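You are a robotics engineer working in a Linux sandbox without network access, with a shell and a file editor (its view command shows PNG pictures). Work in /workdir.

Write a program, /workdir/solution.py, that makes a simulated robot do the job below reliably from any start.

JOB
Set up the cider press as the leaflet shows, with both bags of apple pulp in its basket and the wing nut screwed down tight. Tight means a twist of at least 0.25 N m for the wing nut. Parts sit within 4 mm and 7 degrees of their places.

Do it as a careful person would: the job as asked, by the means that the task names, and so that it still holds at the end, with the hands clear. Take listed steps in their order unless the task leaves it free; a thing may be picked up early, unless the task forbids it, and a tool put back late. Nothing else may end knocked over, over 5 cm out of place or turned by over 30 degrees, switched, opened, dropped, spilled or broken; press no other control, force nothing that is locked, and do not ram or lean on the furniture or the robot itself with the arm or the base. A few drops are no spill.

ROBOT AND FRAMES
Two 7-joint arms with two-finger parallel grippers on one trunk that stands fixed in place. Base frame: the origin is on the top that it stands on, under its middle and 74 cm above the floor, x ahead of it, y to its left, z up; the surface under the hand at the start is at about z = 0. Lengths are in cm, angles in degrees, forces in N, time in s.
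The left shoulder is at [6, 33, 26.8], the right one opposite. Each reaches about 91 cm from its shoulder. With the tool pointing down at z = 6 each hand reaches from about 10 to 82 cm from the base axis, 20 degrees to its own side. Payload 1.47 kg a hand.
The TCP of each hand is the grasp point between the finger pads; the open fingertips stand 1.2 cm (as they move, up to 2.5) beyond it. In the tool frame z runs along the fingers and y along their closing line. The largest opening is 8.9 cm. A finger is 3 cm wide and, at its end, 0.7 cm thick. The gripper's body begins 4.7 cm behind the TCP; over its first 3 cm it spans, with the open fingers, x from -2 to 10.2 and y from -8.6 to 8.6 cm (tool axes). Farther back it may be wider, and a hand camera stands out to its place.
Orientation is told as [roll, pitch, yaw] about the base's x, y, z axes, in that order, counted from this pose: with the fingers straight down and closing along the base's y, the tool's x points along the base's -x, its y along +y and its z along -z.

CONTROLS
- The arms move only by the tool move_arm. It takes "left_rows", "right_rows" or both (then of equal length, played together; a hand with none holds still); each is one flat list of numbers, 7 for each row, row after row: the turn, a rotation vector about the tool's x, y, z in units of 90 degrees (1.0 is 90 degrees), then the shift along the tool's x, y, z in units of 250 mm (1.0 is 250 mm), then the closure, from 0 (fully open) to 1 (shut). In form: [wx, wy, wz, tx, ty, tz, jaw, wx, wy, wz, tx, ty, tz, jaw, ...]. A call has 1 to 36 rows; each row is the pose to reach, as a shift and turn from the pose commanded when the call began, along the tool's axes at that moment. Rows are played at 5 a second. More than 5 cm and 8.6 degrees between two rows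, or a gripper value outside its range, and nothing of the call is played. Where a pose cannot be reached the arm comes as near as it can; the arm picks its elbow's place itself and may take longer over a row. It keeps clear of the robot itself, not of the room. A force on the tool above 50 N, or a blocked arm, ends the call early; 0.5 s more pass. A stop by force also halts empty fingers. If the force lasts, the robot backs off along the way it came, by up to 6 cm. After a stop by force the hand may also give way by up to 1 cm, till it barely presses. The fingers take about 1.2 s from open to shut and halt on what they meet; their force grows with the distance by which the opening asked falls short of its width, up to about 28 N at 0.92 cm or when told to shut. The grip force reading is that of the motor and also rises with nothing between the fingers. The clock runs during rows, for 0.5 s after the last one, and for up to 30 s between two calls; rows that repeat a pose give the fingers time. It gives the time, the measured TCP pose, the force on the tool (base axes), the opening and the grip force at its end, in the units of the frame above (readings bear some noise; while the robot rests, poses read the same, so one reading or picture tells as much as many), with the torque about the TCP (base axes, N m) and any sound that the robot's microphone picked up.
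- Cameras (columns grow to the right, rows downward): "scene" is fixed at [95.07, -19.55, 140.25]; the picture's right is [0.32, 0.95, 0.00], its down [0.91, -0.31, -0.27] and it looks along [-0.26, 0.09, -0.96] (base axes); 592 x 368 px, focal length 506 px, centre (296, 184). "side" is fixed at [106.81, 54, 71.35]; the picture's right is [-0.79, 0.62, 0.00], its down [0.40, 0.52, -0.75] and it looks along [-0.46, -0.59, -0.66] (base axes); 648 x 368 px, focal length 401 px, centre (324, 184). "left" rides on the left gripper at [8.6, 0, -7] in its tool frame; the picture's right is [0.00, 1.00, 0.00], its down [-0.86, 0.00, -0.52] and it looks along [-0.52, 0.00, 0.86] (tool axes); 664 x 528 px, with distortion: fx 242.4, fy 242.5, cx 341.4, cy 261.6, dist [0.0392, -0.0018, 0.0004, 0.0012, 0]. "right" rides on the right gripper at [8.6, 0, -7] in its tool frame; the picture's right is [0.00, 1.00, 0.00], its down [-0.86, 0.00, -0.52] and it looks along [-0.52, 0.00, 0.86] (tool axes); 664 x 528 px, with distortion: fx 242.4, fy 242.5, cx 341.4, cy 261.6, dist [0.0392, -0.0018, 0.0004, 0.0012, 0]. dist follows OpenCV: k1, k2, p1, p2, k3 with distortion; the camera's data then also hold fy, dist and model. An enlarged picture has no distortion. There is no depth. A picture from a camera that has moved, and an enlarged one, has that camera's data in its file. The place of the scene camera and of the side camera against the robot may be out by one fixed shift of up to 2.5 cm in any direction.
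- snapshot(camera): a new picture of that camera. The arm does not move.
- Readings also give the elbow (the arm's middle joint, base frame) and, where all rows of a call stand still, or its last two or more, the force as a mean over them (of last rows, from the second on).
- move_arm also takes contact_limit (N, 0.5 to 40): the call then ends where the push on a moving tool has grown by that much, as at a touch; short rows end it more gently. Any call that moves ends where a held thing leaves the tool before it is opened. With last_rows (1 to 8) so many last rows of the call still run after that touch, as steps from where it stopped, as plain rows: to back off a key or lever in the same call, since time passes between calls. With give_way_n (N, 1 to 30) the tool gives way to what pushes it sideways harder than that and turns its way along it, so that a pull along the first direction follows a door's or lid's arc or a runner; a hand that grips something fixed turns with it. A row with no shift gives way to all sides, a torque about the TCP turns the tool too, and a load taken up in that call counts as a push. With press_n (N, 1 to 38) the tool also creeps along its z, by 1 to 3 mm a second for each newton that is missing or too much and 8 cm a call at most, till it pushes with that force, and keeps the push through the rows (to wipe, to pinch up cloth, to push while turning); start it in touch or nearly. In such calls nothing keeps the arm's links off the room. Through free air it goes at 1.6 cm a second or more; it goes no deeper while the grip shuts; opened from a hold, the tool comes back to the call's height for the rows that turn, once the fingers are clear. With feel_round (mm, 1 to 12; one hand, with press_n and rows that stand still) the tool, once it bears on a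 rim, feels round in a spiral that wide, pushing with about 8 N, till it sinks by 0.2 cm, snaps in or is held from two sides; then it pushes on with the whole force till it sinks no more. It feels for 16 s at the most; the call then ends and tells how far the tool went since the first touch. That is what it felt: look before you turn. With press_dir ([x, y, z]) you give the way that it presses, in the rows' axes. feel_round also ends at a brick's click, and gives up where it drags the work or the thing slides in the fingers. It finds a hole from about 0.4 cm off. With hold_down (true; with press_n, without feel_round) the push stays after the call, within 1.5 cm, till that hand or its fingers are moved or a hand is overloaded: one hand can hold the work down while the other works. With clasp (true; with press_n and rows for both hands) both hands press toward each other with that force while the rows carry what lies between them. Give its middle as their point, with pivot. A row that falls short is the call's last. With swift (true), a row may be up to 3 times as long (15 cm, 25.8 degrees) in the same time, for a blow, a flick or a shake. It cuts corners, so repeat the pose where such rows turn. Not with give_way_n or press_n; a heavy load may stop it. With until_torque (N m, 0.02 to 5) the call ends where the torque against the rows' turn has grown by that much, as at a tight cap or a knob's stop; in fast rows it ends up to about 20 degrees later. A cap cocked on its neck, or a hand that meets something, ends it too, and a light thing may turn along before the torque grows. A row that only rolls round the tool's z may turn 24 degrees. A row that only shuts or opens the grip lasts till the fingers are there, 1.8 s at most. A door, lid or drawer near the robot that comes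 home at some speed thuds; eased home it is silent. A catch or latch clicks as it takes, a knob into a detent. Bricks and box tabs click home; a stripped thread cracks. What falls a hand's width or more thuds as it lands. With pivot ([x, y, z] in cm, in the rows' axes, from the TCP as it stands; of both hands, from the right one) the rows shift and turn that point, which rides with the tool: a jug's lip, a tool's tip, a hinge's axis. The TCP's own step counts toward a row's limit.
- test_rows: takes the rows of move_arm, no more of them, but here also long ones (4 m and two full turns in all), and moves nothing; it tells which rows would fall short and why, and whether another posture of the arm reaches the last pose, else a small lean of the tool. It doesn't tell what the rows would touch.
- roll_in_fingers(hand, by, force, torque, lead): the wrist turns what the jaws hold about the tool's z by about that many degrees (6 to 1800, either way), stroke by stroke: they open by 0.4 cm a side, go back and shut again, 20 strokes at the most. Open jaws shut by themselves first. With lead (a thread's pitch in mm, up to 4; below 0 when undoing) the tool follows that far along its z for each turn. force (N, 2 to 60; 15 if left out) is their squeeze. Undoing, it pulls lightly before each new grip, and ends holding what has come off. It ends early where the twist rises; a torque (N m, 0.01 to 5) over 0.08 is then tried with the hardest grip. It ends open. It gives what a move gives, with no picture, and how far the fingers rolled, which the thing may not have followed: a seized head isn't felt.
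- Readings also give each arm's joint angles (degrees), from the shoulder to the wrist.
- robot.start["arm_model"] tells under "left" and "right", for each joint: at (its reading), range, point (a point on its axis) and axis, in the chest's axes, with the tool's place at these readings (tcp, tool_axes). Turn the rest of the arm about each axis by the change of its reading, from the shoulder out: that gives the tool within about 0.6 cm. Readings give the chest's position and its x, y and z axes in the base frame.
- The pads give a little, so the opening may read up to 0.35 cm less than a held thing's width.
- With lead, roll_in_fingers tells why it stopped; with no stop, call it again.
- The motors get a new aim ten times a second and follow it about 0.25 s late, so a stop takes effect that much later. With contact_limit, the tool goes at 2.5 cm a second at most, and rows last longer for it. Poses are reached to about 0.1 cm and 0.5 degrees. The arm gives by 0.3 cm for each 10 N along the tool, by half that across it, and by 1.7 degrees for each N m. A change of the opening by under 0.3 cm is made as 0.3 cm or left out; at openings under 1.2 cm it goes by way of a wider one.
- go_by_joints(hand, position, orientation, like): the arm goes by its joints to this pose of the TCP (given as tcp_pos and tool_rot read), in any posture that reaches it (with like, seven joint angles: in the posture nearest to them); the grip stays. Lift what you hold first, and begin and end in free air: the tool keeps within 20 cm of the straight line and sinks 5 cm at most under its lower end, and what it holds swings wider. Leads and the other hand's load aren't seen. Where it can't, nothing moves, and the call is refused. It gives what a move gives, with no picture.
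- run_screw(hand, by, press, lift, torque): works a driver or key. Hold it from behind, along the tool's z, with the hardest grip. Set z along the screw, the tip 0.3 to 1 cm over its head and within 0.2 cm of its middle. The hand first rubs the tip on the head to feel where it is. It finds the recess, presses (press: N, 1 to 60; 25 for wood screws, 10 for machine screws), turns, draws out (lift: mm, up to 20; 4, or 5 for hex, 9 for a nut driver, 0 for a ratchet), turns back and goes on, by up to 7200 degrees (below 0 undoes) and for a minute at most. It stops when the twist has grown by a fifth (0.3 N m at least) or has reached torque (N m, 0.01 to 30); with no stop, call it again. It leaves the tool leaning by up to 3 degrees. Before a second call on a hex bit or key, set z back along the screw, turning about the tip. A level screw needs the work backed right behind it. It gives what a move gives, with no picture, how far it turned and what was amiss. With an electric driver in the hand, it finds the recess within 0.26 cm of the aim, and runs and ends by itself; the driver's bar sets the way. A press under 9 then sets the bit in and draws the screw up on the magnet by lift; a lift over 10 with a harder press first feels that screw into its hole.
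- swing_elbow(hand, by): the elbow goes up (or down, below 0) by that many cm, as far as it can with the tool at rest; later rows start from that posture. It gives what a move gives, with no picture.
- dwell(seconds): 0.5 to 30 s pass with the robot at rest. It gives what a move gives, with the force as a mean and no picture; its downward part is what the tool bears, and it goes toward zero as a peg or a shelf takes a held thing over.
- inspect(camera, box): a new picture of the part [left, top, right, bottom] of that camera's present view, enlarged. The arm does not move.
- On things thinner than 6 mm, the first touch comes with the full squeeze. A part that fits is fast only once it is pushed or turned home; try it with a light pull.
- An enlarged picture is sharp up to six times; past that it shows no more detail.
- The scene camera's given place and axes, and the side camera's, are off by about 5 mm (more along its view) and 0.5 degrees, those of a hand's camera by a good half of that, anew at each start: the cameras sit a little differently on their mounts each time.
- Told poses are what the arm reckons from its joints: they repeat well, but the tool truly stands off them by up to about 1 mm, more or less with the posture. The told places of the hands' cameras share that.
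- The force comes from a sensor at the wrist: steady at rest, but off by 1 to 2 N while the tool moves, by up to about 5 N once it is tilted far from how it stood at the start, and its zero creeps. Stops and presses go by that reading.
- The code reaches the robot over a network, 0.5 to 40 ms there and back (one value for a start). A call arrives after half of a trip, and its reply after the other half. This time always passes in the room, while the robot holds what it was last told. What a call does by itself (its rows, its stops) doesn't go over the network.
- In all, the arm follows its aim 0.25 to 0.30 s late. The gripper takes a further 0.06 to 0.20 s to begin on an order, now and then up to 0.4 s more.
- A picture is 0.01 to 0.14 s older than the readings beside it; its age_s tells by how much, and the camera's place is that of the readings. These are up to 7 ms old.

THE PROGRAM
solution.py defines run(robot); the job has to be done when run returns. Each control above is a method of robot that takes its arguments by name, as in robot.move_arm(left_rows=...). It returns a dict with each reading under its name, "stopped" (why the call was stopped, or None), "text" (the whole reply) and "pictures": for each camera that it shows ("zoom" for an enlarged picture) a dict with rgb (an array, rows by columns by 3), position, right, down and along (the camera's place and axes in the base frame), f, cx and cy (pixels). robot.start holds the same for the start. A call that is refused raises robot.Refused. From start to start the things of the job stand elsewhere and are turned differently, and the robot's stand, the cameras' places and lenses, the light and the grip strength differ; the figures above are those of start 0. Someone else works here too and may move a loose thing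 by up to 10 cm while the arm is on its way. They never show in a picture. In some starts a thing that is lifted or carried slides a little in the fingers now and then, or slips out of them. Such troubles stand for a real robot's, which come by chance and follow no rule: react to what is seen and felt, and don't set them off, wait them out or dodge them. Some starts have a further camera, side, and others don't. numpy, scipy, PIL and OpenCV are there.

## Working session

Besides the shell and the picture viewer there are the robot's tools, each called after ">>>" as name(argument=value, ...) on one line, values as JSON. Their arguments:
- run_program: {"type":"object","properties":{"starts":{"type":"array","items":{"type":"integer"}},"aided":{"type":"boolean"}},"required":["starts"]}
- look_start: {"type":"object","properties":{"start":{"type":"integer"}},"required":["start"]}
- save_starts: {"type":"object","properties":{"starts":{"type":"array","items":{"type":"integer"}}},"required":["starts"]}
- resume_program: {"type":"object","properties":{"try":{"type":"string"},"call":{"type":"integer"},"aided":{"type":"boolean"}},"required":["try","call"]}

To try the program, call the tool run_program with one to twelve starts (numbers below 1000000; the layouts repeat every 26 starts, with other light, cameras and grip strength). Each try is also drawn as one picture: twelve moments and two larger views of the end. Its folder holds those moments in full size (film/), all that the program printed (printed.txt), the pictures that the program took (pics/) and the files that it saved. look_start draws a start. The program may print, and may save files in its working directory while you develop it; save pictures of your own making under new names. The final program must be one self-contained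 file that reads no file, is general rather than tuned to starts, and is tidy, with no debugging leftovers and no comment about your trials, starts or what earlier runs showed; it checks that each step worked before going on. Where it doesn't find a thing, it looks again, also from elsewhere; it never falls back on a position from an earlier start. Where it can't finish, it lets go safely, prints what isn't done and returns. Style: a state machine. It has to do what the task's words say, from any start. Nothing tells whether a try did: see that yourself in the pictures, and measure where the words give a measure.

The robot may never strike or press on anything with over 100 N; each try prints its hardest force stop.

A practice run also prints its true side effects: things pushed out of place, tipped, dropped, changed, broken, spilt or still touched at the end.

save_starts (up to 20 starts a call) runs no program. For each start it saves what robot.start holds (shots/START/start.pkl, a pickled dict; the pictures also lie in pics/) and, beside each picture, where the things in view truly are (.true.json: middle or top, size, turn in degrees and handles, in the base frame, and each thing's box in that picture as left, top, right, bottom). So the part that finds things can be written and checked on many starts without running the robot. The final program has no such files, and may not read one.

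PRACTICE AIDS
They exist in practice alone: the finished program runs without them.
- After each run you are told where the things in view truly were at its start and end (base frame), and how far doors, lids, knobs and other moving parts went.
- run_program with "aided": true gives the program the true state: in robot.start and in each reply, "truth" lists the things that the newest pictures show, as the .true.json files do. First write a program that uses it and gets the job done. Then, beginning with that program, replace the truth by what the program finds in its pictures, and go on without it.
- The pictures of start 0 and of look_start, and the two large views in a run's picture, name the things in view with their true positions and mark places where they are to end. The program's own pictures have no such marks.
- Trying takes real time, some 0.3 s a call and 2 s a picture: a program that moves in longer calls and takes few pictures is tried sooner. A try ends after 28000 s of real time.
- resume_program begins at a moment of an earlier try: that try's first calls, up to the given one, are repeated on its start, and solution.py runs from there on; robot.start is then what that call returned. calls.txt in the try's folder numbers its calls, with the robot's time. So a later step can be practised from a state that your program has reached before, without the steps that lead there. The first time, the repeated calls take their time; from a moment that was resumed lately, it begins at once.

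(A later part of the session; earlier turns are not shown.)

```bash
cd /workdir && cat dev/p4.py
```

```text
# ---------------------------------------------------------------- seeing

TONE_AXES = np.array([[0.33, 1.0, -0.4], [0.34, -1.0, -0.4], [0.33, 0.0, 0.8]], np.float32)
TONE_SPREAD = np.array([0.42, 0.11, 0.13])
COLOURS = {"black": (4.05, 0.0, 0.0), "grey": (5.15, 0.02, -0.02), "paper": (5.3, 0.03, -0.08), "brass": (4.8, 0.23, -0.63),
           "burlap": (4.84, 0.16, -0.29), "beech": (4.85, 0.18, -0.31), "oak": (4.86, 0.27, -0.33), "walnut": (4.66, 0.26, -0.23),
           "crimson": (4.52, 0.5, -0.23), "red": (4.68, 0.53, -0.25)}
EDGE_CONTRAST = 0.07


def camera_pose(picture):
    pose = np.eye(4)
    pose[:3] = np.c_[picture["right"], picture["down"], picture["along"], picture["position"]]
    return pose


def sample(image, pixels):
    """The image's values at pixel places, in an array of any shape."""
    places = pixels.astype(np.float32).reshape(len(pixels), -1, 2)
    return cv2.remap(image, places, None, cv2.INTER_LINEAR, borderMode=cv2.BORDER_REPLICATE).reshape(*pixels.shape[:-1], -1)


def blocked(planes, points, eye, shrink):
    """Which of the lines from the points to the eye pass through one of the convex bodies."""
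    normals, offsets = planes[..., :3].reshape(-1, 3), planes[..., 3].ravel() + shrink
    here = (points.astype(np.float32) @ normals.T + offsets).reshape(len(points), *planes.shape[:2])
    there = (eye.astype(np.float32) @ normals.T + offsets).reshape(planes.shape[:2])
    crossing = here / (here - there + 1e-9)
    enter, leave = np.where(here > 0, crossing, 0).max(2), np.where(there > 0, crossing, 1).min(2)
    return ((enter < leave) & ~((here > 0) & (there > 0)).any(2)).any(1)


class View:
    """An undistorted picture and the place of its camera; `screens` are the poses and planes of things in the way."""

    def __init__(self, picture, shift=np.eye(4), mount_error=np.eye(4), screens=()):
        self.told = camera_pose(picture)
        self.pose = shift @ self.told @ mount_error
        self.f, self.centre = picture["f"], np.array([picture["cx"], picture["cy"]]) - 0.5
        self.rgb = cv2.GaussianBlur(picture["rgb"].astype(np.float32), (0, 0), 0.8)
        self.tones = np.log(self.rgb + 25) @ TONE_AXES
        self.size = np.array(self.rgb.shape[1::-1])
        self.screens = list(screens)
        self.maps = {}

    def pixels(self, local):
        """Where points that are given in the camera's frame lie in the picture."""
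        return self.f * local[..., :2] / np.maximum(local[..., 2:], 0.5) + self.centre

    def project(self, points):
        return self.pixels(moved(inverse(self.pose), points))

    def scale(self, point):
        """Pixels to the cm at a point."""
        return self.f / max(3.0, (point - self.pose[:3, 3]) @ self.pose[:3, 2])

    def holds(self, pixels, border=4):
        return ((pixels > border) & (pixels < self.size - 1 - border)).all(-1)

    def shows(self, points, things):
        """Which points lie in the picture with none of the things in front of them."""
        shown = self.holds(self.project(points))
        screens = [(thing.pose, thing.shape.planes, 0.07) for thing in things] + [(*screen, -0.15) for screen in self.screens]
        for pose, planes, shrink in screens:
            if shown.any():
                back = inverse(pose)
                shown[shown] = ~blocked(planes, moved(back, points[shown]), moved(back, self.pose[None, :3, 3])[0], shrink)
        return shown

    def edges(self, thing, others=()):
        """The edges of a thing that show: points and directions in its own frame, and weights."""
        point, direction, one, other, size = thing.shape.edges.transpose(1, 0, 2)
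        sight = unit(moved(inverse(thing.pose), self.pose[None, :3, 3]) - point)
        a, b = (one * sight).sum(1), (other * sight).sum(1)
        outline = (a > 0) != (b > 0)
        crease = (np.minimum(a, b) > 0.05) & ((one * other).sum(1) < 0.7)
        weight = np.where(outline, 1.0, 0.5 * crease) * size[:, 0] * np.linalg.norm(np.cross(direction, sight), axis=1)
        keep = np.flatnonzero(weight > 0.01)
        keep = keep[self.shows(moved(thing.pose, point[keep]), [thing, *others])]
        return point[keep], direction[keep], weight[keep]

    def across(self, pose, points, directions):
        """Pixels of edge points, and the unit vectors along and across the edge there."""
        pixels = self.project(moved(pose, points))
        along = unit(self.project(moved(pose, points + 0.05 * directions)) - pixels)
        return pixels, along, along[..., ::-1] * [1, -1]

    def nearest_edges(self, pixels, along, across, blur):
        """How far across the picture's own edge lies from each of the pixels, and how sure that is, from 0 to 1."""
        step = max(1.0, blur / 3)
        offsets = np.arange(-math.ceil(2.5 * blur / step) - 2, math.ceil(2.5 * blur / step) + 3) * step
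        places = pixels[:, None, None] + offsets[:, None, None] * across[:, None, None] + np.arange(-1, 2)[:, None] * 1.5 * step * along[:, None, None]
        tones = sample(self.tones, places)
        rise = np.linalg.norm((tones[:, 2:] - tones[:, :-2]).mean(2), axis=2)
        drift = np.linalg.norm((tones[:, 2:-2, 2] - tones[:, 2:-2, 0]), axis=2) / 1.5
        before, here, after = rise[:, :-2], rise[:, 1:-1], rise[:, 2:]
        peak = (here >= before) & (here > after) & (drift < 0.6 * here)
        where = offsets[2:-2] + step * 0.5 * (before - after) / np.minimum(before - 2 * here + after, -1e-6)
        where = np.where(peak, where, 0)
        pull = peak * here ** 2 / (here ** 2 + EDGE_CONTRAST ** 2) * np.exp(-0.5 * (where / blur) ** 2)
        best = np.argmax(pull * np.sqrt(here), axis=1)[:, None]
        return np.take_along_axis(where, best, 1)[:, 0], np.take_along_axis(pull, best, 1)[:, 0]

    def edge_maps(self, shrink):
        """For each of eight directions, how clearly an edge runs that way near each pixel of the shrunk picture."""
        if shrink not in self.maps:
            tones = cv2.resize(self.tones, None, fx=1 / shrink, fy=1 / shrink, interpolation=cv2.INTER_AREA)
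            slope = (cv2.Sobel(tones, -1, 1, 0) + 1j * cv2.Sobel(tones, -1, 0, 1)) / 4
            doubled = (slope ** 2).sum(2)
            strength, angle = np.abs(doubled) / (np.abs(doubled) + 2 * EDGE_CONTRAST ** 2), np.angle(doubled)
            maps = [(strength * np.maximum(0, np.cos(angle - k * math.pi / 4)) ** 2).astype(np.float32) for k in range(8)]
            maps = np.array([cv2.GaussianBlur(0.5 * (each + cv2.dilate(each, np.ones((3, 3)))), (0, 0), 0.8) for each in maps])
            self.maps[shrink] = maps - 0.5 * np.roll(maps, 4, axis=0)
        return self.maps[shrink]

    def colour_match(self, thing, shifts=np.zeros((1, 3)), others=()):
        """How well the picture has the thing's colours when the thing is moved by each of the shifts, from 0 to 1."""
        points = moved(thing.pose, np.array([point for _, point in thing.shape.patches]))
        colours = np.array([COLOURS[colour] for colour, _ in thing.shape.patches])
        shown = self.shows(points + [0, 0, 0.1], others) if len(shifts) == 1 else np.ones(len(points), bool)
        if not shown.any():
            return np.full(len(shifts), 0.5)
        pixels = self.project(points[shown] + shifts[:, None])
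        spread = TONE_SPREAD + np.abs(colours[shown]) * [0, 0.12, 0.12]
        match = np.exp(-0.5 * (((sample(self.tones, pixels) - colours[shown]) / spread) ** 2).sum(2))
        return (match * self.holds(pixels)).mean(1)

    def edge_match(self, thing, shifts, step, others=()):
        """How well the picture has the thing's edges when the thing is moved by each of the shifts, which lie `step` apart."""
        points, directions, weights = self.edges(thing, others)
        if len(points) < 5:
            return np.zeros(len(shifts))
        picks = np.searchsorted(np.cumsum(weights), (np.arange(90) + 0.5) / 90 * weights.sum())
        across = self.across(thing.pose, points[picks], directions[picks])[2]
        bins = np.round(np.arctan2(across[:, 1], across[:, 0]) / (math.pi / 8)).astype(int) % 8
        shrink = 1.5 ** max(0, round(math.log(step * self.scale(thing.pose[:3, 3]) / 3, 1.5)))
        maps = self.edge_maps(shrink)
        local = moved(inverse(self.pose) @ thing.pose, points[picks]) + (shifts @ self.pose[:3, :3])[:, None]
        cells = np.clip((self.pixels(local) + 0.5) / shrink, 0, np.array(maps.shape[:0:-1]) - 1).astype(int)
        return maps[bins, cells[..., 1], cells[..., 0]].mean(1)


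def fit(arrange, leeway, blurs, others=()):
    """Least squares fit of model edges to picture edges.

    `arrange(values)` sets the poses of things and views from the values and gives the (view, thing) pairs to compare.
    `leeway` is how far each value is expected to stray from zero, `blurs` how far in cm an edge is sought, step by step.
    Gives the values and the share of the edges that was found.
    """
    leeway = np.array(leeway, float)
    values, free = np.zeros(len(leeway)), np.flatnonzero(leeway)
    for count, blur in enumerate(blurs):
        pairs = arrange(values)
        if count % 3 == 0:
            edges = [view.edges(thing, [t for t in {*others, *(t for v, t in pairs if v is view)} if t is not thing]) for view, thing in pairs]
        rows = []
        for (view, thing), (points, directions, weights) in zip(pairs, edges):
            if len(points):
                scale = view.scale(moved(thing.pose, points).mean(0))
                pixels, along, across = view.across(thing.pose, points, directions)
                offset, sure = view.nearest_edges(pixels, along, across, max(1.0, blur * scale))
                rows.append((view, thing, points, pixels, across / scale, offset / scale, weights * sure, weights))
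        if not rows:
            return values, 0.0
        slopes = []
        for k in free:
            arrange(values + 0.01 * np.eye(len(values))[k])
            slopes.append(np.concatenate([((view.project(moved(thing.pose, points)) - pixels) * across).sum(1) / 0.01
                                          for view, thing, points, pixels, across, *_ in rows]))
        offset, trust, weights = (np.concatenate([row[k] for row in rows]) for k in (5, 6, 7))
        slopes, prior = np.array(slopes), max(blur, 0.12) ** 2 / leeway[free] ** 2
        values[free] += np.linalg.solve((slopes * trust) @ slopes.T + np.diag(prior), (slopes * trust) @ offset - prior * values[free])
    arrange(values)
    return values, trust.sum() / weights.sum()


BLURS = (0.5, 0.4, 0.3, 0.2, 0.15, 0.1, 0.08, 0.08, 0.08)


def fit_thing(views, thing, leeway, others=(), blurs=BLURS):
    """Moves a thing to where the views show it; tells how well it matches."""
    start = thing.pose

    def arrange(values):
        thing.pose = start @ nudge(values)
        return [(view, thing) for view in views]

    return fit(arrange, leeway, blurs, others)[1]


def stitch(pictures, whole, zoom):
    """One picture, `zoom` times the size of `whole`, from enlarged pictures of its parts."""
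    joined = {**whole, **{key: whole[key] * zoom for key in ("f", "cx", "cy")}}
    joined["rgb"] = cv2.resize(whole["rgb"], None, fx=zoom, fy=zoom, interpolation=cv2.INTER_CUBIC)
    size = joined["rgb"].shape[1::-1]
    for picture in pictures:
        k = joined["f"] / picture["f"]
        warp = np.array([[k, 0, joined["cx"] - 0.5 - k * (picture["cx"] - 0.5)], [0, k, joined["cy"] - 0.5 - k * (picture["cy"] - 0.5)]])
        inside = cv2.warpAffine(np.ones(picture["rgb"].shape[:2], np.float32), warp, size) > 0.999
        patch = cv2.warpAffine(picture["rgb"], warp, size)[inside]
        exposure = np.median((joined["rgb"][inside] + 1.0) / (patch + 1.0), axis=0)
        joined["rgb"][inside] = np.minimum(patch * exposure, 255)
    return joined


def mosaic(robot, camera):
    """A sharp picture of all that a camera sees."""
    height, width = robot.start["pictures"][camera]["rgb"].shape[:2]
    boxes = [[0, 0, width, height]] + [[max(0, width * i // 3 - 2), max(0, height * j // 3 - 2), min(width, width * (i + 1) // 3 + 2),
                                        min(height, height * (j + 1) // 3 + 2)] for i in range(3) for j in range(3)]
    whole, *pictures = (robot.inspect(camera=camera, box=box)["pictures"]["zoom"] for box in boxes)
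    return stitch(pictures, whole, 3)


def grid(reach, step, axes=((1, 0, 0), (0, 1, 0))):
    """Shifts up to `reach` either way along two axes."""
    steps = np.arange(-round(reach / step), round(reach / step) + 1) * step
    return np.stack(np.meshgrid(steps, steps), -1).reshape(-1, 2) @ np.array(axes, float)


def likely_poses(views, name, poses, shifts, step, others=(), count=1):
    """The best of all the poses, each tried at every shift; no two of them are nearly the same."""
    rated = []
    for pose in poses:
        trial = Thing(name, pose)
        colour = views[0].colour_match(trial, shifts)
        worth = np.flatnonzero(colour > (0.2 if len(shifts) > 1000 else -1))
        if len(worth):
            scores = sum(view.edge_match(trial, shifts[worth], step, others) for view in views) * (0.5 + colour[worth])
            rated += [(scores[k], frame(*shifts[worth[k]]) @ pose) for k in np.argsort(-scores)[:6 * count - 5]]
    best = []
    for _, pose in sorted(rated, key=lambda entry: -entry[0]):
        if all(np.linalg.norm((pose - other)[:3, 3]) > 3 * step or pose[:3, 0] @ other[:3, 0] < 0.9 for other in best):
            best.append(pose)
            if len(best) == count:
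                break
    return best


def close_in(view, thing, step, others=()):
    """Moves a standing thing to where the view shows it, from within about `step`; tells how well it matches."""
    yaws = np.array([0, -1, 1, -2, 2]) * 5 * step if thing.shape.symmetry < ANY_TURN else [0]
    for pose in likely_poses([view], thing.name, [thing.pose @ frame(yaw=yaw) for yaw in yaws], grid(step, step / 3), step / 3, others):
        thing.pose = pose
    edges = fit_thing([view], thing, (1, 1, 0, 0, 0, 5 * (len(yaws) > 1)), others, step * np.array([0.5, 0.4, 0.3, 0.25, 0.2, 0.2]))
    return edges * (0.6 + 0.4 * min(1.0, view.colour_match(thing, others=others)[0] / 0.6))


def search(view, name, centres, reach, z, others=(), count=8):
    """Every place within `reach` of the centres where a standing thing may be, as (match, thing), the best first."""
    step = SHAPES[name].search_step
    poses = [frame(x, y, z, yaw) for x, y in centres if view.holds(view.project(np.array([[x, y, z]])), -150).all()
             for yaw in SHAPES[name].yaws]
    things = [Thing(name, pose) for pose in likely_poses([view], name, poses, grid(reach, step), step, others, count)]
    return sorted(((close_in(view, thing, step, others), thing) for thing in things), key=lambda entry: -entry[0])


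def locate(views, thing, reach, others, leeway, turn=10):
    """Moves a thing to where close views show it, from within `reach` and `turn`; tells how well it matches."""
    yaws = range(-turn, turn + 1, 5) if thing.shape.symmetry < ANY_TURN else [0]
    trials = [Thing(thing.name, pose) for yaw in yaws
              for pose in likely_poses(views, thing.name, [thing.pose @ frame(yaw=yaw)], grid(reach, 0.25), 0.25, others)]
    edges, thing.pose = max(((fit_thing(views, trial, leeway, others, BLURS[2:]), trial.pose) for trial in trials),
                            key=lambda result: result[0], default=(0.0, thing.pose))
    return edges * (0.6 + 0.4 * min(1.0, views[0].colour_match(thing, others=others)[0] / 0.5))


def locate_fallen(views, thing, attitudes, reach, others):
    """Moves a thing to where two close views show it, lying or leaning near one of the attitudes; tells how well it matches."""
    spot, step = frame(*thing.middle()[:2], TRAY_FLOOR), thing.shape.search_step
    results = []
    for attitude in attitudes:
        for leans, sides in (((0,), 1), ((18, 36), 8)):
            poses = [spot @ frame(yaw=yaw) @ thing.shape.resting(lean @ attitude)
                     for lean in leanings(leans, sides) for yaw in range(0, 360, 15 + 5 * (sides > 1))]
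            for pose in likely_poses(views, thing.name, poses, grid(reach, step), step, others, 4):
                trial = Thing(thing.name, pose)
                fit_thing(views, trial, (0.7, 0.7, 0.7, 10, 10, 10), others, BLURS[:6])
                edges = fit_thing(views, trial, (0.4, 0.4, 0.4, 5, 5, 5), others, BLURS[3:])
                colour = min(view.colour_match(trial, others=others)[0] for view in views)
                results.append((edges * (0.5 + 0.5 * min(1.0, colour / 0.5)), trial.pose))
    match, thing.pose = max(results, key=lambda result: result[0], default=(0.0, thing.pose))
    return match


def locate_in_jaws(views, thing, tool, others):
    """Moves a held thing to where the views show it. It may have slid and turned between the pads, but less is likelier."""
    expected, pads = thing.pose, tool @ frame(z=1.5)
    turned = [pads @ nudge([0, 0, 0, 0, turn, 0]) @ inverse(pads) @ expected for turn in np.arange(-10, 11, 2)]
    shifts = grid(2.0, 0.2, pads[:3, [0, 2]].T)
    shifts = shifts[(shifts[:, 2] < 0.7) & (np.hypot(*shifts[:, :2].T) < 1.5)]
    results = []
    for slid, start in enumerate([expected, expected] + likely_poses(views, thing.name, turned, shifts, 0.12, others, 3)):
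        def arrange(values):
            thing.pose = pads @ nudge(values) @ inverse(pads) @ start
            return [(view, thing) for view in views]

        match = fit(arrange, (0.3, 0.1, 0.3, 0.5, 2.5, 1.5) if slid else (0.15, 0.1, 0.08, 0.3, 0.8, 1), BLURS[3:], others)[1]
        gap, turn = apart(thing.pose @ inverse(expected) @ pads, pads)
        results.append((match - 0.02 * (slid > 0) - 0.02 * gap - 0.005 * turn, match, thing.pose))
    _, match, thing.pose = max(results, key=lambda result: result[0])
    return match


def line_up(view, thing, others):
    """Shifts the camera of a view so that it shows a thing where that is known to be."""
    start = view.pose

    def arrange(values):
        view.pose = frame(*values) @ start
        return [(view, thing)]

    fit(arrange, (0.15, 0.15, 0.15), BLURS[2:], others)


def overlap(thing, others):
    """Whether a thing would stand where one of the others does."""
    points = moved(thing.pose, np.array([point for _, point in thing.shape.patches])) * [1, 1, 0]
    heights = Relief([body for other in others for body in other.bodies()]).headroom(points[:, None], 0.2)
    return (heights < 0).mean() > 0.3


def spout_turn(views, pose):
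    """By how much the pan's pose has to be turned for the spout to lie where the views show it."""
    def match(yaw):
        spout, rim = Thing("pan spout", pose @ frame(yaw=yaw)), [Thing("pan rim", pose)]
        return sum(view.edge_match(spout, np.zeros((1, 3)), 0.25, rim)[0] + 0.3 * view.colour_match(spout, others=rim)[0] for view in views)

    return max(np.arange(-180, 180, 2.5), key=match)


def calibrate_camera(views, pan, others):
    """From one hand's views of the pan: the match, the pan's pose and the error in the told place of that hand's camera."""
    rows, places = [np.eye(5)[2:] * 0.2], [np.zeros(3)]
    for view in views:
        rim = Thing("pan rim", pan)
        if locate([view], rim, 3.5, others, (0.3, 0.3, 0.3, 0, 0, 0)) > 0.4:
            rows.append(np.c_[np.eye(3, 2), -view.pose[:3, :3]])
            places.append(rim.pose[:3, 3])
    solution = np.linalg.lstsq(np.concatenate(rows), np.concatenate(places), rcond=None)[0]
    thing, start, error = Thing("pan", pan), frame(*solution[:2]), frame(*solution[2:])

    def arrange(values):
        thing.pose = start @ frame(*values[:2], 0, values[2])
        for view in views:
            view.pose = view.told @ error @ nudge(values[3:])
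        return [(view, thing) for view in views]

    arrange(np.zeros(9))
    start = start @ frame(yaw=spout_turn(views, start))
    values, match = fit(arrange, [0.3, 0.3, 3] + [0.3] * 6, (0.2, 0.15, 0.15, 0.12, 0.1, 0.1, 0.08, 0.08, 0.08), others)
    return match, thing.pose, error @ nudge(values[3:])
```

```bash
cd /workdir && cat dev/p5.py
```

```text
# ---------------------------------------------------------------- how each part is held and where it goes

@dataclass
class Kind:
    seats: list          # x, y, z and yaw of its places in the press frame
    grips: list          # (cost, tool pose in the part's frame)
    width: float         # between the pads
    spread: float        # opening to go down over it
    release: float       # opening to let go of it
    weight: float        # in N
    aside: float = 0.0   # how far outward it is kept on the way down
    near: float = 1.5    # height over its place at which it is lined up with it
    drop: float = 0.0    # height over its place from which it has to be let go
    slack: float = 0.35  # how much higher it may be let go, if it is felt to land there
    bias: tuple = (0, 0)  # how far outward, and toward the gripped end, it is let go
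    thumb: float = 0.0   # how far outward of its grip it is then pressed home
    stand: float = 0.0   # height at which it stands in a holder
    allow: tuple = (0.3, 5.0)  # by how much it may be seen out of place and turned
    regrip: float = 0.0  # how much higher it is gripped to be slid into its place
    pinched: bool = False  # the grips are for a fallen part, and the hand comes to them along its fingers


def grips(x, y, low, heading, tilts, width, depth, cost=0.0):
    """Tool poses that put a point `depth` behind the fingertips over x, y, with the pads' lowest corner at `low`."""
    found, tip = [], finger_reach(width)
    for tilt in tilts:
        pose = tool_frame([x, y, low], heading, tilt)
        pose[:2, 3] -= (tip - depth) * pose[:2, 2]
        pose[2, 3] += tip * abs(pose[2, 2]) + 1.5 * abs(pose[2, 0])
        found.append((cost + abs(tilt - tilts[0]) / 8, pose))
    return found


HOVER = 1.0     # extra height at which a carried part arrives, in case it has slid down
UPRIGHT = (0, -10, 10, -20, 20, -30, 30)
KINDS = {
    "drain plate": Kind([(0, 0, 4.5, 0)], grips(0.24, 0, 0.7, 0, (37, 42), 2.6, 1.2), 2.5, 4.6, 3.6, 1.7),
    "basket half": Kind([(0, 0, 4.5, 0), (0, 0, 4.5, 180)], [g for s in (1, -1) for g in grips(6.3, 0, 6.1, 90 * s, (-22, 22), 1.2, 2.0)],
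                        1.2, 3.2, 2.3, 1.9, aside=1.0, near=3.0, allow=(0.33, 5.0), regrip=2.2),
    "staple": Kind([(0, 8, 11.3, 0), (0, -8, 11.3, 0)], grips(0, 0, 2.8, 0, UPRIGHT + (-40, 40, -50, 50), 0.8, 0.7),
                   0.8, 2.4, 1.8, 0.5, near=3.0, drop=0.6, stand=0.6, allow=(0.25, 3.5), regrip=0.6),
    "bag": Kind([(0, 0, 5.1, 0), (0, 0, 5.1, 180)],
                [g for s in (1, -1) for g in grips(2.85, 3.3 * s, 5.9, 90 * s, (3, 12, 20), 4.9, 0.7)
                 + grips(2.85, 3.3 * s, 5.9, -90 * s, (-10, -18), 4.9, 0.7, cost=1.5)],
                4.9, 7.0, 7.5, 2.8, aside=-0.1, near=4.2, drop=3.7, bias=(0.33, -0.3), thumb=-1.2, allow=(0.23, 4.0)),
    "half-moon plate": Kind([(0, 0, 12.1, 0), (0, 0, 12.1, 180)],
                            [g for s in (1, -1) for g in grips(3, 1.7 * s, 1.8, 90 * s, (28, 35), 1.5, 0.8)
                             + grips(3, -1.7 * s, 1.8, 90 * s, (-32, -38), 1.5, 0.8)], 1.55, 3.2, 2.05, 0.8, near=3.2, slack=1.4),
    "block": Kind([(0, 2.4, 14.9, 0), (0, -2.4, 14.9, 0)],
                  grips(2.8, 0, 1.0, 0, (0, 10, 20), 2.6, 0.8) + grips(-2.8, 0, 1.0, 0, (-12, -20, -30), 2.6, 0.8), 2.6, 4.2, 3.2, 0.7, aside=0.6),
    "thrust plate": Kind([(0, 0, 17.5, 0)], grips(0, 0, 0.75, 0, UPRIGHT, 2.9, 0.7), 3.0, 4.8, 3.9, 3.1),
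    "washer": Kind([(0, 0, 19.5, 0)], grips(0, 0, -0.35, 0, UPRIGHT[:5], 3.4, 0.55), 3.4, 5.2, 4.4, 0.3, stand=1.2),
    "wing nut": Kind([(0, 0, 21.0, 0)], grips(0, 0, 1.9, 0, UPRIGHT, 3.2, 0.7), 3.2, 5.0, 4.2, 1.9),
}
DRAG_OPENING, DRAG_FORCE = 4.6, 15.0
DRAG_POSES = grips(2.1, 0, 6.9, 0, (16, 12, 22), DRAG_OPENING, 0) + grips(2.1, 0, 6.9, 180, (-20, -26), DRAG_OPENING, 0)


# The turns about x and y in which a part may come to lie when it falls.
LYING = {"drain plate": [(180, 0), (158, 0)], "basket half": [(0, 90), (0, -90), (180, 0)], "staple": [(90, 0)],
         "bag": [(0, 90), (0, -90)], "half-moon plate": [(0, 145), (0, -145), (180, 0), (0, -90)], "block": [(0, 90)],
         "thrust plate": [(180, 0), (150, 0)], "washer": [], "wing nut": [(180, 0), (90, 0)]}
# Pairs of opposite faces by which a fallen part can be pinched: a point between them, the way across, and the width.
ALONG, ACROSS, UP = np.eye(3)
PINCHES = {
    "drain plate": [((5.0, 0, 0.3), UP, 0.6), ((0, 0, 1.7), ACROSS, 2.5)],
    "basket half": [((6.4 * x, 6.4 * y, z), (x, y, 0), 1.0) for x, y in arc(1, -80, 80, 4) for z in (1.2, 5.0, 9.0)],
    "staple": [((0, 0, 3.3), ALONG, 3.5)],
    "bag": [((x, y, 3.5), UP, 6.9) for x, y in arc(3.7, -70, 70, 4)] + [((2.85, y, z), ALONG, 4.9) for y in (3.3, -3.3) for z in (1, 6)],
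    "half-moon plate": [((x, y, 0.6), UP, 1.2) for x, y in ((4.8, 0), (1.2, 2.4), (1.2, -2.4), (1.3, 4.6), (1.3, -4.6))]
                       + [((3, y, 2.1), ALONG, 1.55) for y in (0, 2.6, -2.6)] + [((2.95, y, 0.6), ALONG, 5.4) for y in (1.6, -1.6)],
    "block": [((x, 0, 1.3), way, 2.6) for x in (3.4, 0, -3.4) for way in (ACROSS, UP)],
    "thrust plate": [((0, 0, 0.25), ACROSS, 8.0), ((3.2, 0, 0.25), UP, 0.5), ((0, 0, 1.4), ACROSS, 3.0)],
    "washer": [((0, 0, 0.2), ACROSS, 3.4)],
    "wing nut": [((0, 0, z), ACROSS, 3.2) for z in (0.8, 2.4)] + [((0, 0, 1.6), UP, 3.2)],
}


@dataclass
class Plan:
    cost: float
    part: Thing
    hand: Hand
    kind: Kind
    grip: np.ndarray     # the tool in the part's frame
    seat: tuple          # None if the part is only to be stood up
    place: np.ndarray    # the part in the press frame, or without a seat in the base frame

    def before(self, pose, by):
        """The tool pose from which the hand comes to a pose."""
        return pose @ frame(z=-by) if self.kind.pinched else raised(pose, by)

    def flies(self, take, put, relief):
        outline = np.r_[gripper_skin(self.kind.width), moved(inverse(self.grip), self.part.shape.corners)]
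        return np.isfinite(self.cost) and self.hand.flight(raised(take, 4), put, relief, outline) is not None


def attitudes(name):
    return [nudge([0, 0, 0, *turn, 0]) for turn in LYING[name]]


def guess_parts(view, name, others, fallen):
    """Where a wide view may show parts of a kind, as (match, part); with `fallen`, also those that lie."""
    stand = KINDS[name].stand
    guesses = [(match * (0.75 if stand else 1), part) for match, part in search(view, name, TABLE, 12, TRAY_FLOOR, others, 10)]
    for match, both in search(view, name + " with holder", TABLE, 12, stand, others, 10) if stand else ():
        guesses.append((match, Thing(name, both.pose, holder=Thing(name + " holder", both.pose))))
    for pose in map(SHAPES[name].resting, attitudes(name) if fallen else ()):
        SHAPES["lying"] = SHAPES[name].laid(pose)
        guesses += [(match, Thing(name, found.pose @ pose)) for match, found in search(view, "lying", TABLE, 12, TRAY_FLOOR, others, 10)[:3]]
    return guesses


def entry_height(name):
    """Height over its place from which a part comes straight down."""
    return 4.5 if name == "staple" else SPINDLE_TOP + 1.0 - KINDS[name].seats[0][2]


def turns_of(count):
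    return np.array([frame(yaw=360 * k / count) for k in range(count)])


def make_plan(part, kind, seat, pan, hands, relief):
    """The easiest way to take a part and bring it to a seat, with either hand; None if there is none."""
    turns = turns_of(1 if kind.pinched else part.shape.symmetry)
    places = frame(*seat) @ turns_of(ANY_TURN if part.name == "wing nut" else part.shape.symmetry)
    options = []
    for cost, grip in kind.grips:
        takes = part.pose @ turns @ grip
        puts = pan.pose @ raised(places, kind.drop) @ grip
        above = raised(puts, entry_height(part.name) + HOVER + 0.7 - kind.drop)
        take_room = relief.crowding(takes, kind.spread)
        put_room = np.minimum(relief.crowding(puts, kind.release), relief.crowding(raised(puts, kind.slack - 0.2), kind.release) + 6)
        for hand in hands:
            take = take_room + np.maximum(hand.strain(takes, relief), hand.strain(raised(takes, 7), relief))
            put = put_room + np.maximum(hand.strain(puts, relief), hand.strain(above, relief))
            way = np.linalg.norm(takes[0, :2, 3] - hand.chain.shoulder[:2]) / 25
            for i in np.argsort(take)[:3]:
                for j in np.argsort(put)[:3]:
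                    swing = abs(wrap(yaw_of(takes[i]) - yaw_of(puts[j]))) / 180
                    plan = Plan(cost + take[i] + put[j] + way + swing, part, hand, kind, turns[i] @ grip, seat, places[j] @ inverse(turns[i]))
                    options.append((plan, takes[i], above[j]))
    options.sort(key=lambda option: option[0].cost)
    return next((plan for plan, take, over in options[:40] if plan.flies(take, over, relief)), None)


def best_plan(plans):
    """The easiest of the plans, counting in what it leaves for the second part of a pair."""
    def cost(plan):
        return 1.2 * plan.cost + min((other.cost for other in plans if other.part is not plan.part and other.seat != plan.seat), default=20)

    return min(plans, key=cost, default=None)


def ways_to_pinch(part, hands, relief):
    """For each pair of faces of a fallen part: its kind, with the grips that get at those faces as it lies."""
    pad = [(abs(aside) + 0.6 / depth, nudge([0, 0, 0, 0, angle, 0]) @ frame(aside, 0, depth, flip))
           for angle in range(0, 360, 10) for flip in (0, 180) for aside in (-1.15, 0, 1.15) for depth in (0.3, 0.8, 1.6)]
    floor = np.clip(part.corners()[:, 2].min(), 0, TRAY_FLOOR)
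    for turn, (point, way, width) in itertools.product(turns_of(min(8, part.shape.symmetry)), PINCHES[part.name]):
        spread, across = min(FULL_OPENING, width + 2.4), frame(*point)
        across[:3, :3] = Rotation.align_vectors([way], [ACROSS])[0].as_matrix()
        costs, poses = map(np.array, zip(*pad))
        poses = turn @ across @ poses @ frame(z=-finger_reach(width))
        downward = (part.pose @ poses)[:, 2, 2] < -0.4
        costs, poses = costs[downward], poses[downward]
        takes = raised(part.pose @ poses, -floor)
        costs += np.max([relief.crowding(takes @ frame(z=-back), opening) for back, opening in ((0, width), (0, spread), (4, spread))], 0)
        costs += np.min([hand.strain(takes, relief) for hand in hands], 0)
        swept = np.concatenate([gripper_skin(round(width + 0.7, 1))] + [gripper_skin(spread) - [0, 0, back] for back in (0, 1.5, 3)])
        free = (k for k in np.argsort(costs) if np.isfinite(costs[k]) and not inside(part.shape.planes, moved(poses[k], swept), 0.1))
        found = [(costs[k], poses[k]) for k in itertools.islice(free, 40)]
        if found:
            yield replace(KINDS[part.name], grips=found, width=width, spread=spread, release=spread, pinched=True)


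def plan_setting_down(plan, attitude, spots, relief):
    """The plan with the easiest free spot for its place, the part being turned to the attitude."""
    reach = np.hypot(*moved(plan.part.shape.resting(np.eye(4)), plan.part.shape.corners)[:, :2].T).max()
    ground = level(np.concatenate([arc(reach * share, steps=24) for share in (0.3, 0.7, 1.0, 1.3)]), 0.1)
    costs = [30 * (relief.headroom((ground + [*spot, 0])[:, None], 0.8) < 0).mean() + np.linalg.norm(spot - plan.part.middle()[:2]) / 10
             for spot in spots]
    costs, places = map(np.array, zip(*((costs[k], frame(*spots[k], TRAY_FLOOR) @ turn @ attitude)
                                        for k in np.argsort(costs)[:3] for turn in turns_of(12))))
    puts, hand = places @ plan.grip, plan.hand
    costs += np.maximum(relief.crowding(puts, plan.kind.release), relief.crowding(plan.before(puts, 4), plan.kind.release))
    costs += np.max([hand.strain(poses, relief) for poses in (puts, raised(puts, 6), plan.before(puts, 6))], 0)
    take = plan.part.pose @ plan.grip
    plans = (replace(plan, cost=plan.cost + costs[k], seat=None, place=places[k]) for k in np.argsort(costs)[:6])
    return next((each for each in plans if each.flies(take, raised(each.place @ each.grip, 5), relief)), None)


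def plan_standing_up(part, hands, spots, relief):
    """The easiest way to pinch a fallen part and set it down so nearly upright that it comes to stand; None if there is none."""
    leaning = np.array([part.shape.resting(lean) for lean in leanings(range(0, 71, 10), 12)])
    options = []
    for kind in ways_to_pinch(part, hands, relief):
        gripper = np.reshape(gripper_bodies(kind.width) + gripper_bodies(kind.release), (-1, 3))
        for cost, grip in kind.grips:
            puts = leaning @ grip
            for k in np.flatnonzero((moved(puts, gripper)[..., 2].min(1) > 0.4) & (puts[:, 2, 2] < -0.4))[:1]:
                options.append((cost + lean_of(leaning[k]) / 6, kind, grip, leaning[k]))
    plans = []
    for cost, kind, grip, attitude in sorted(options, key=lambda option: option[0])[:40]:
        take = part.pose @ grip
        for hand in hands if len(plans) < 6 else ():
            strain = hand.strain(np.array([take, take @ frame(z=-7), raised(take, 5)]), relief).max()
            if np.isfinite(strain):
                plans += filter(None, [plan_setting_down(Plan(cost + strain, part, hand, kind, grip, None, None), attitude, spots, relief)])
    return min(plans, key=lambda plan: plan.cost, default=None)
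```

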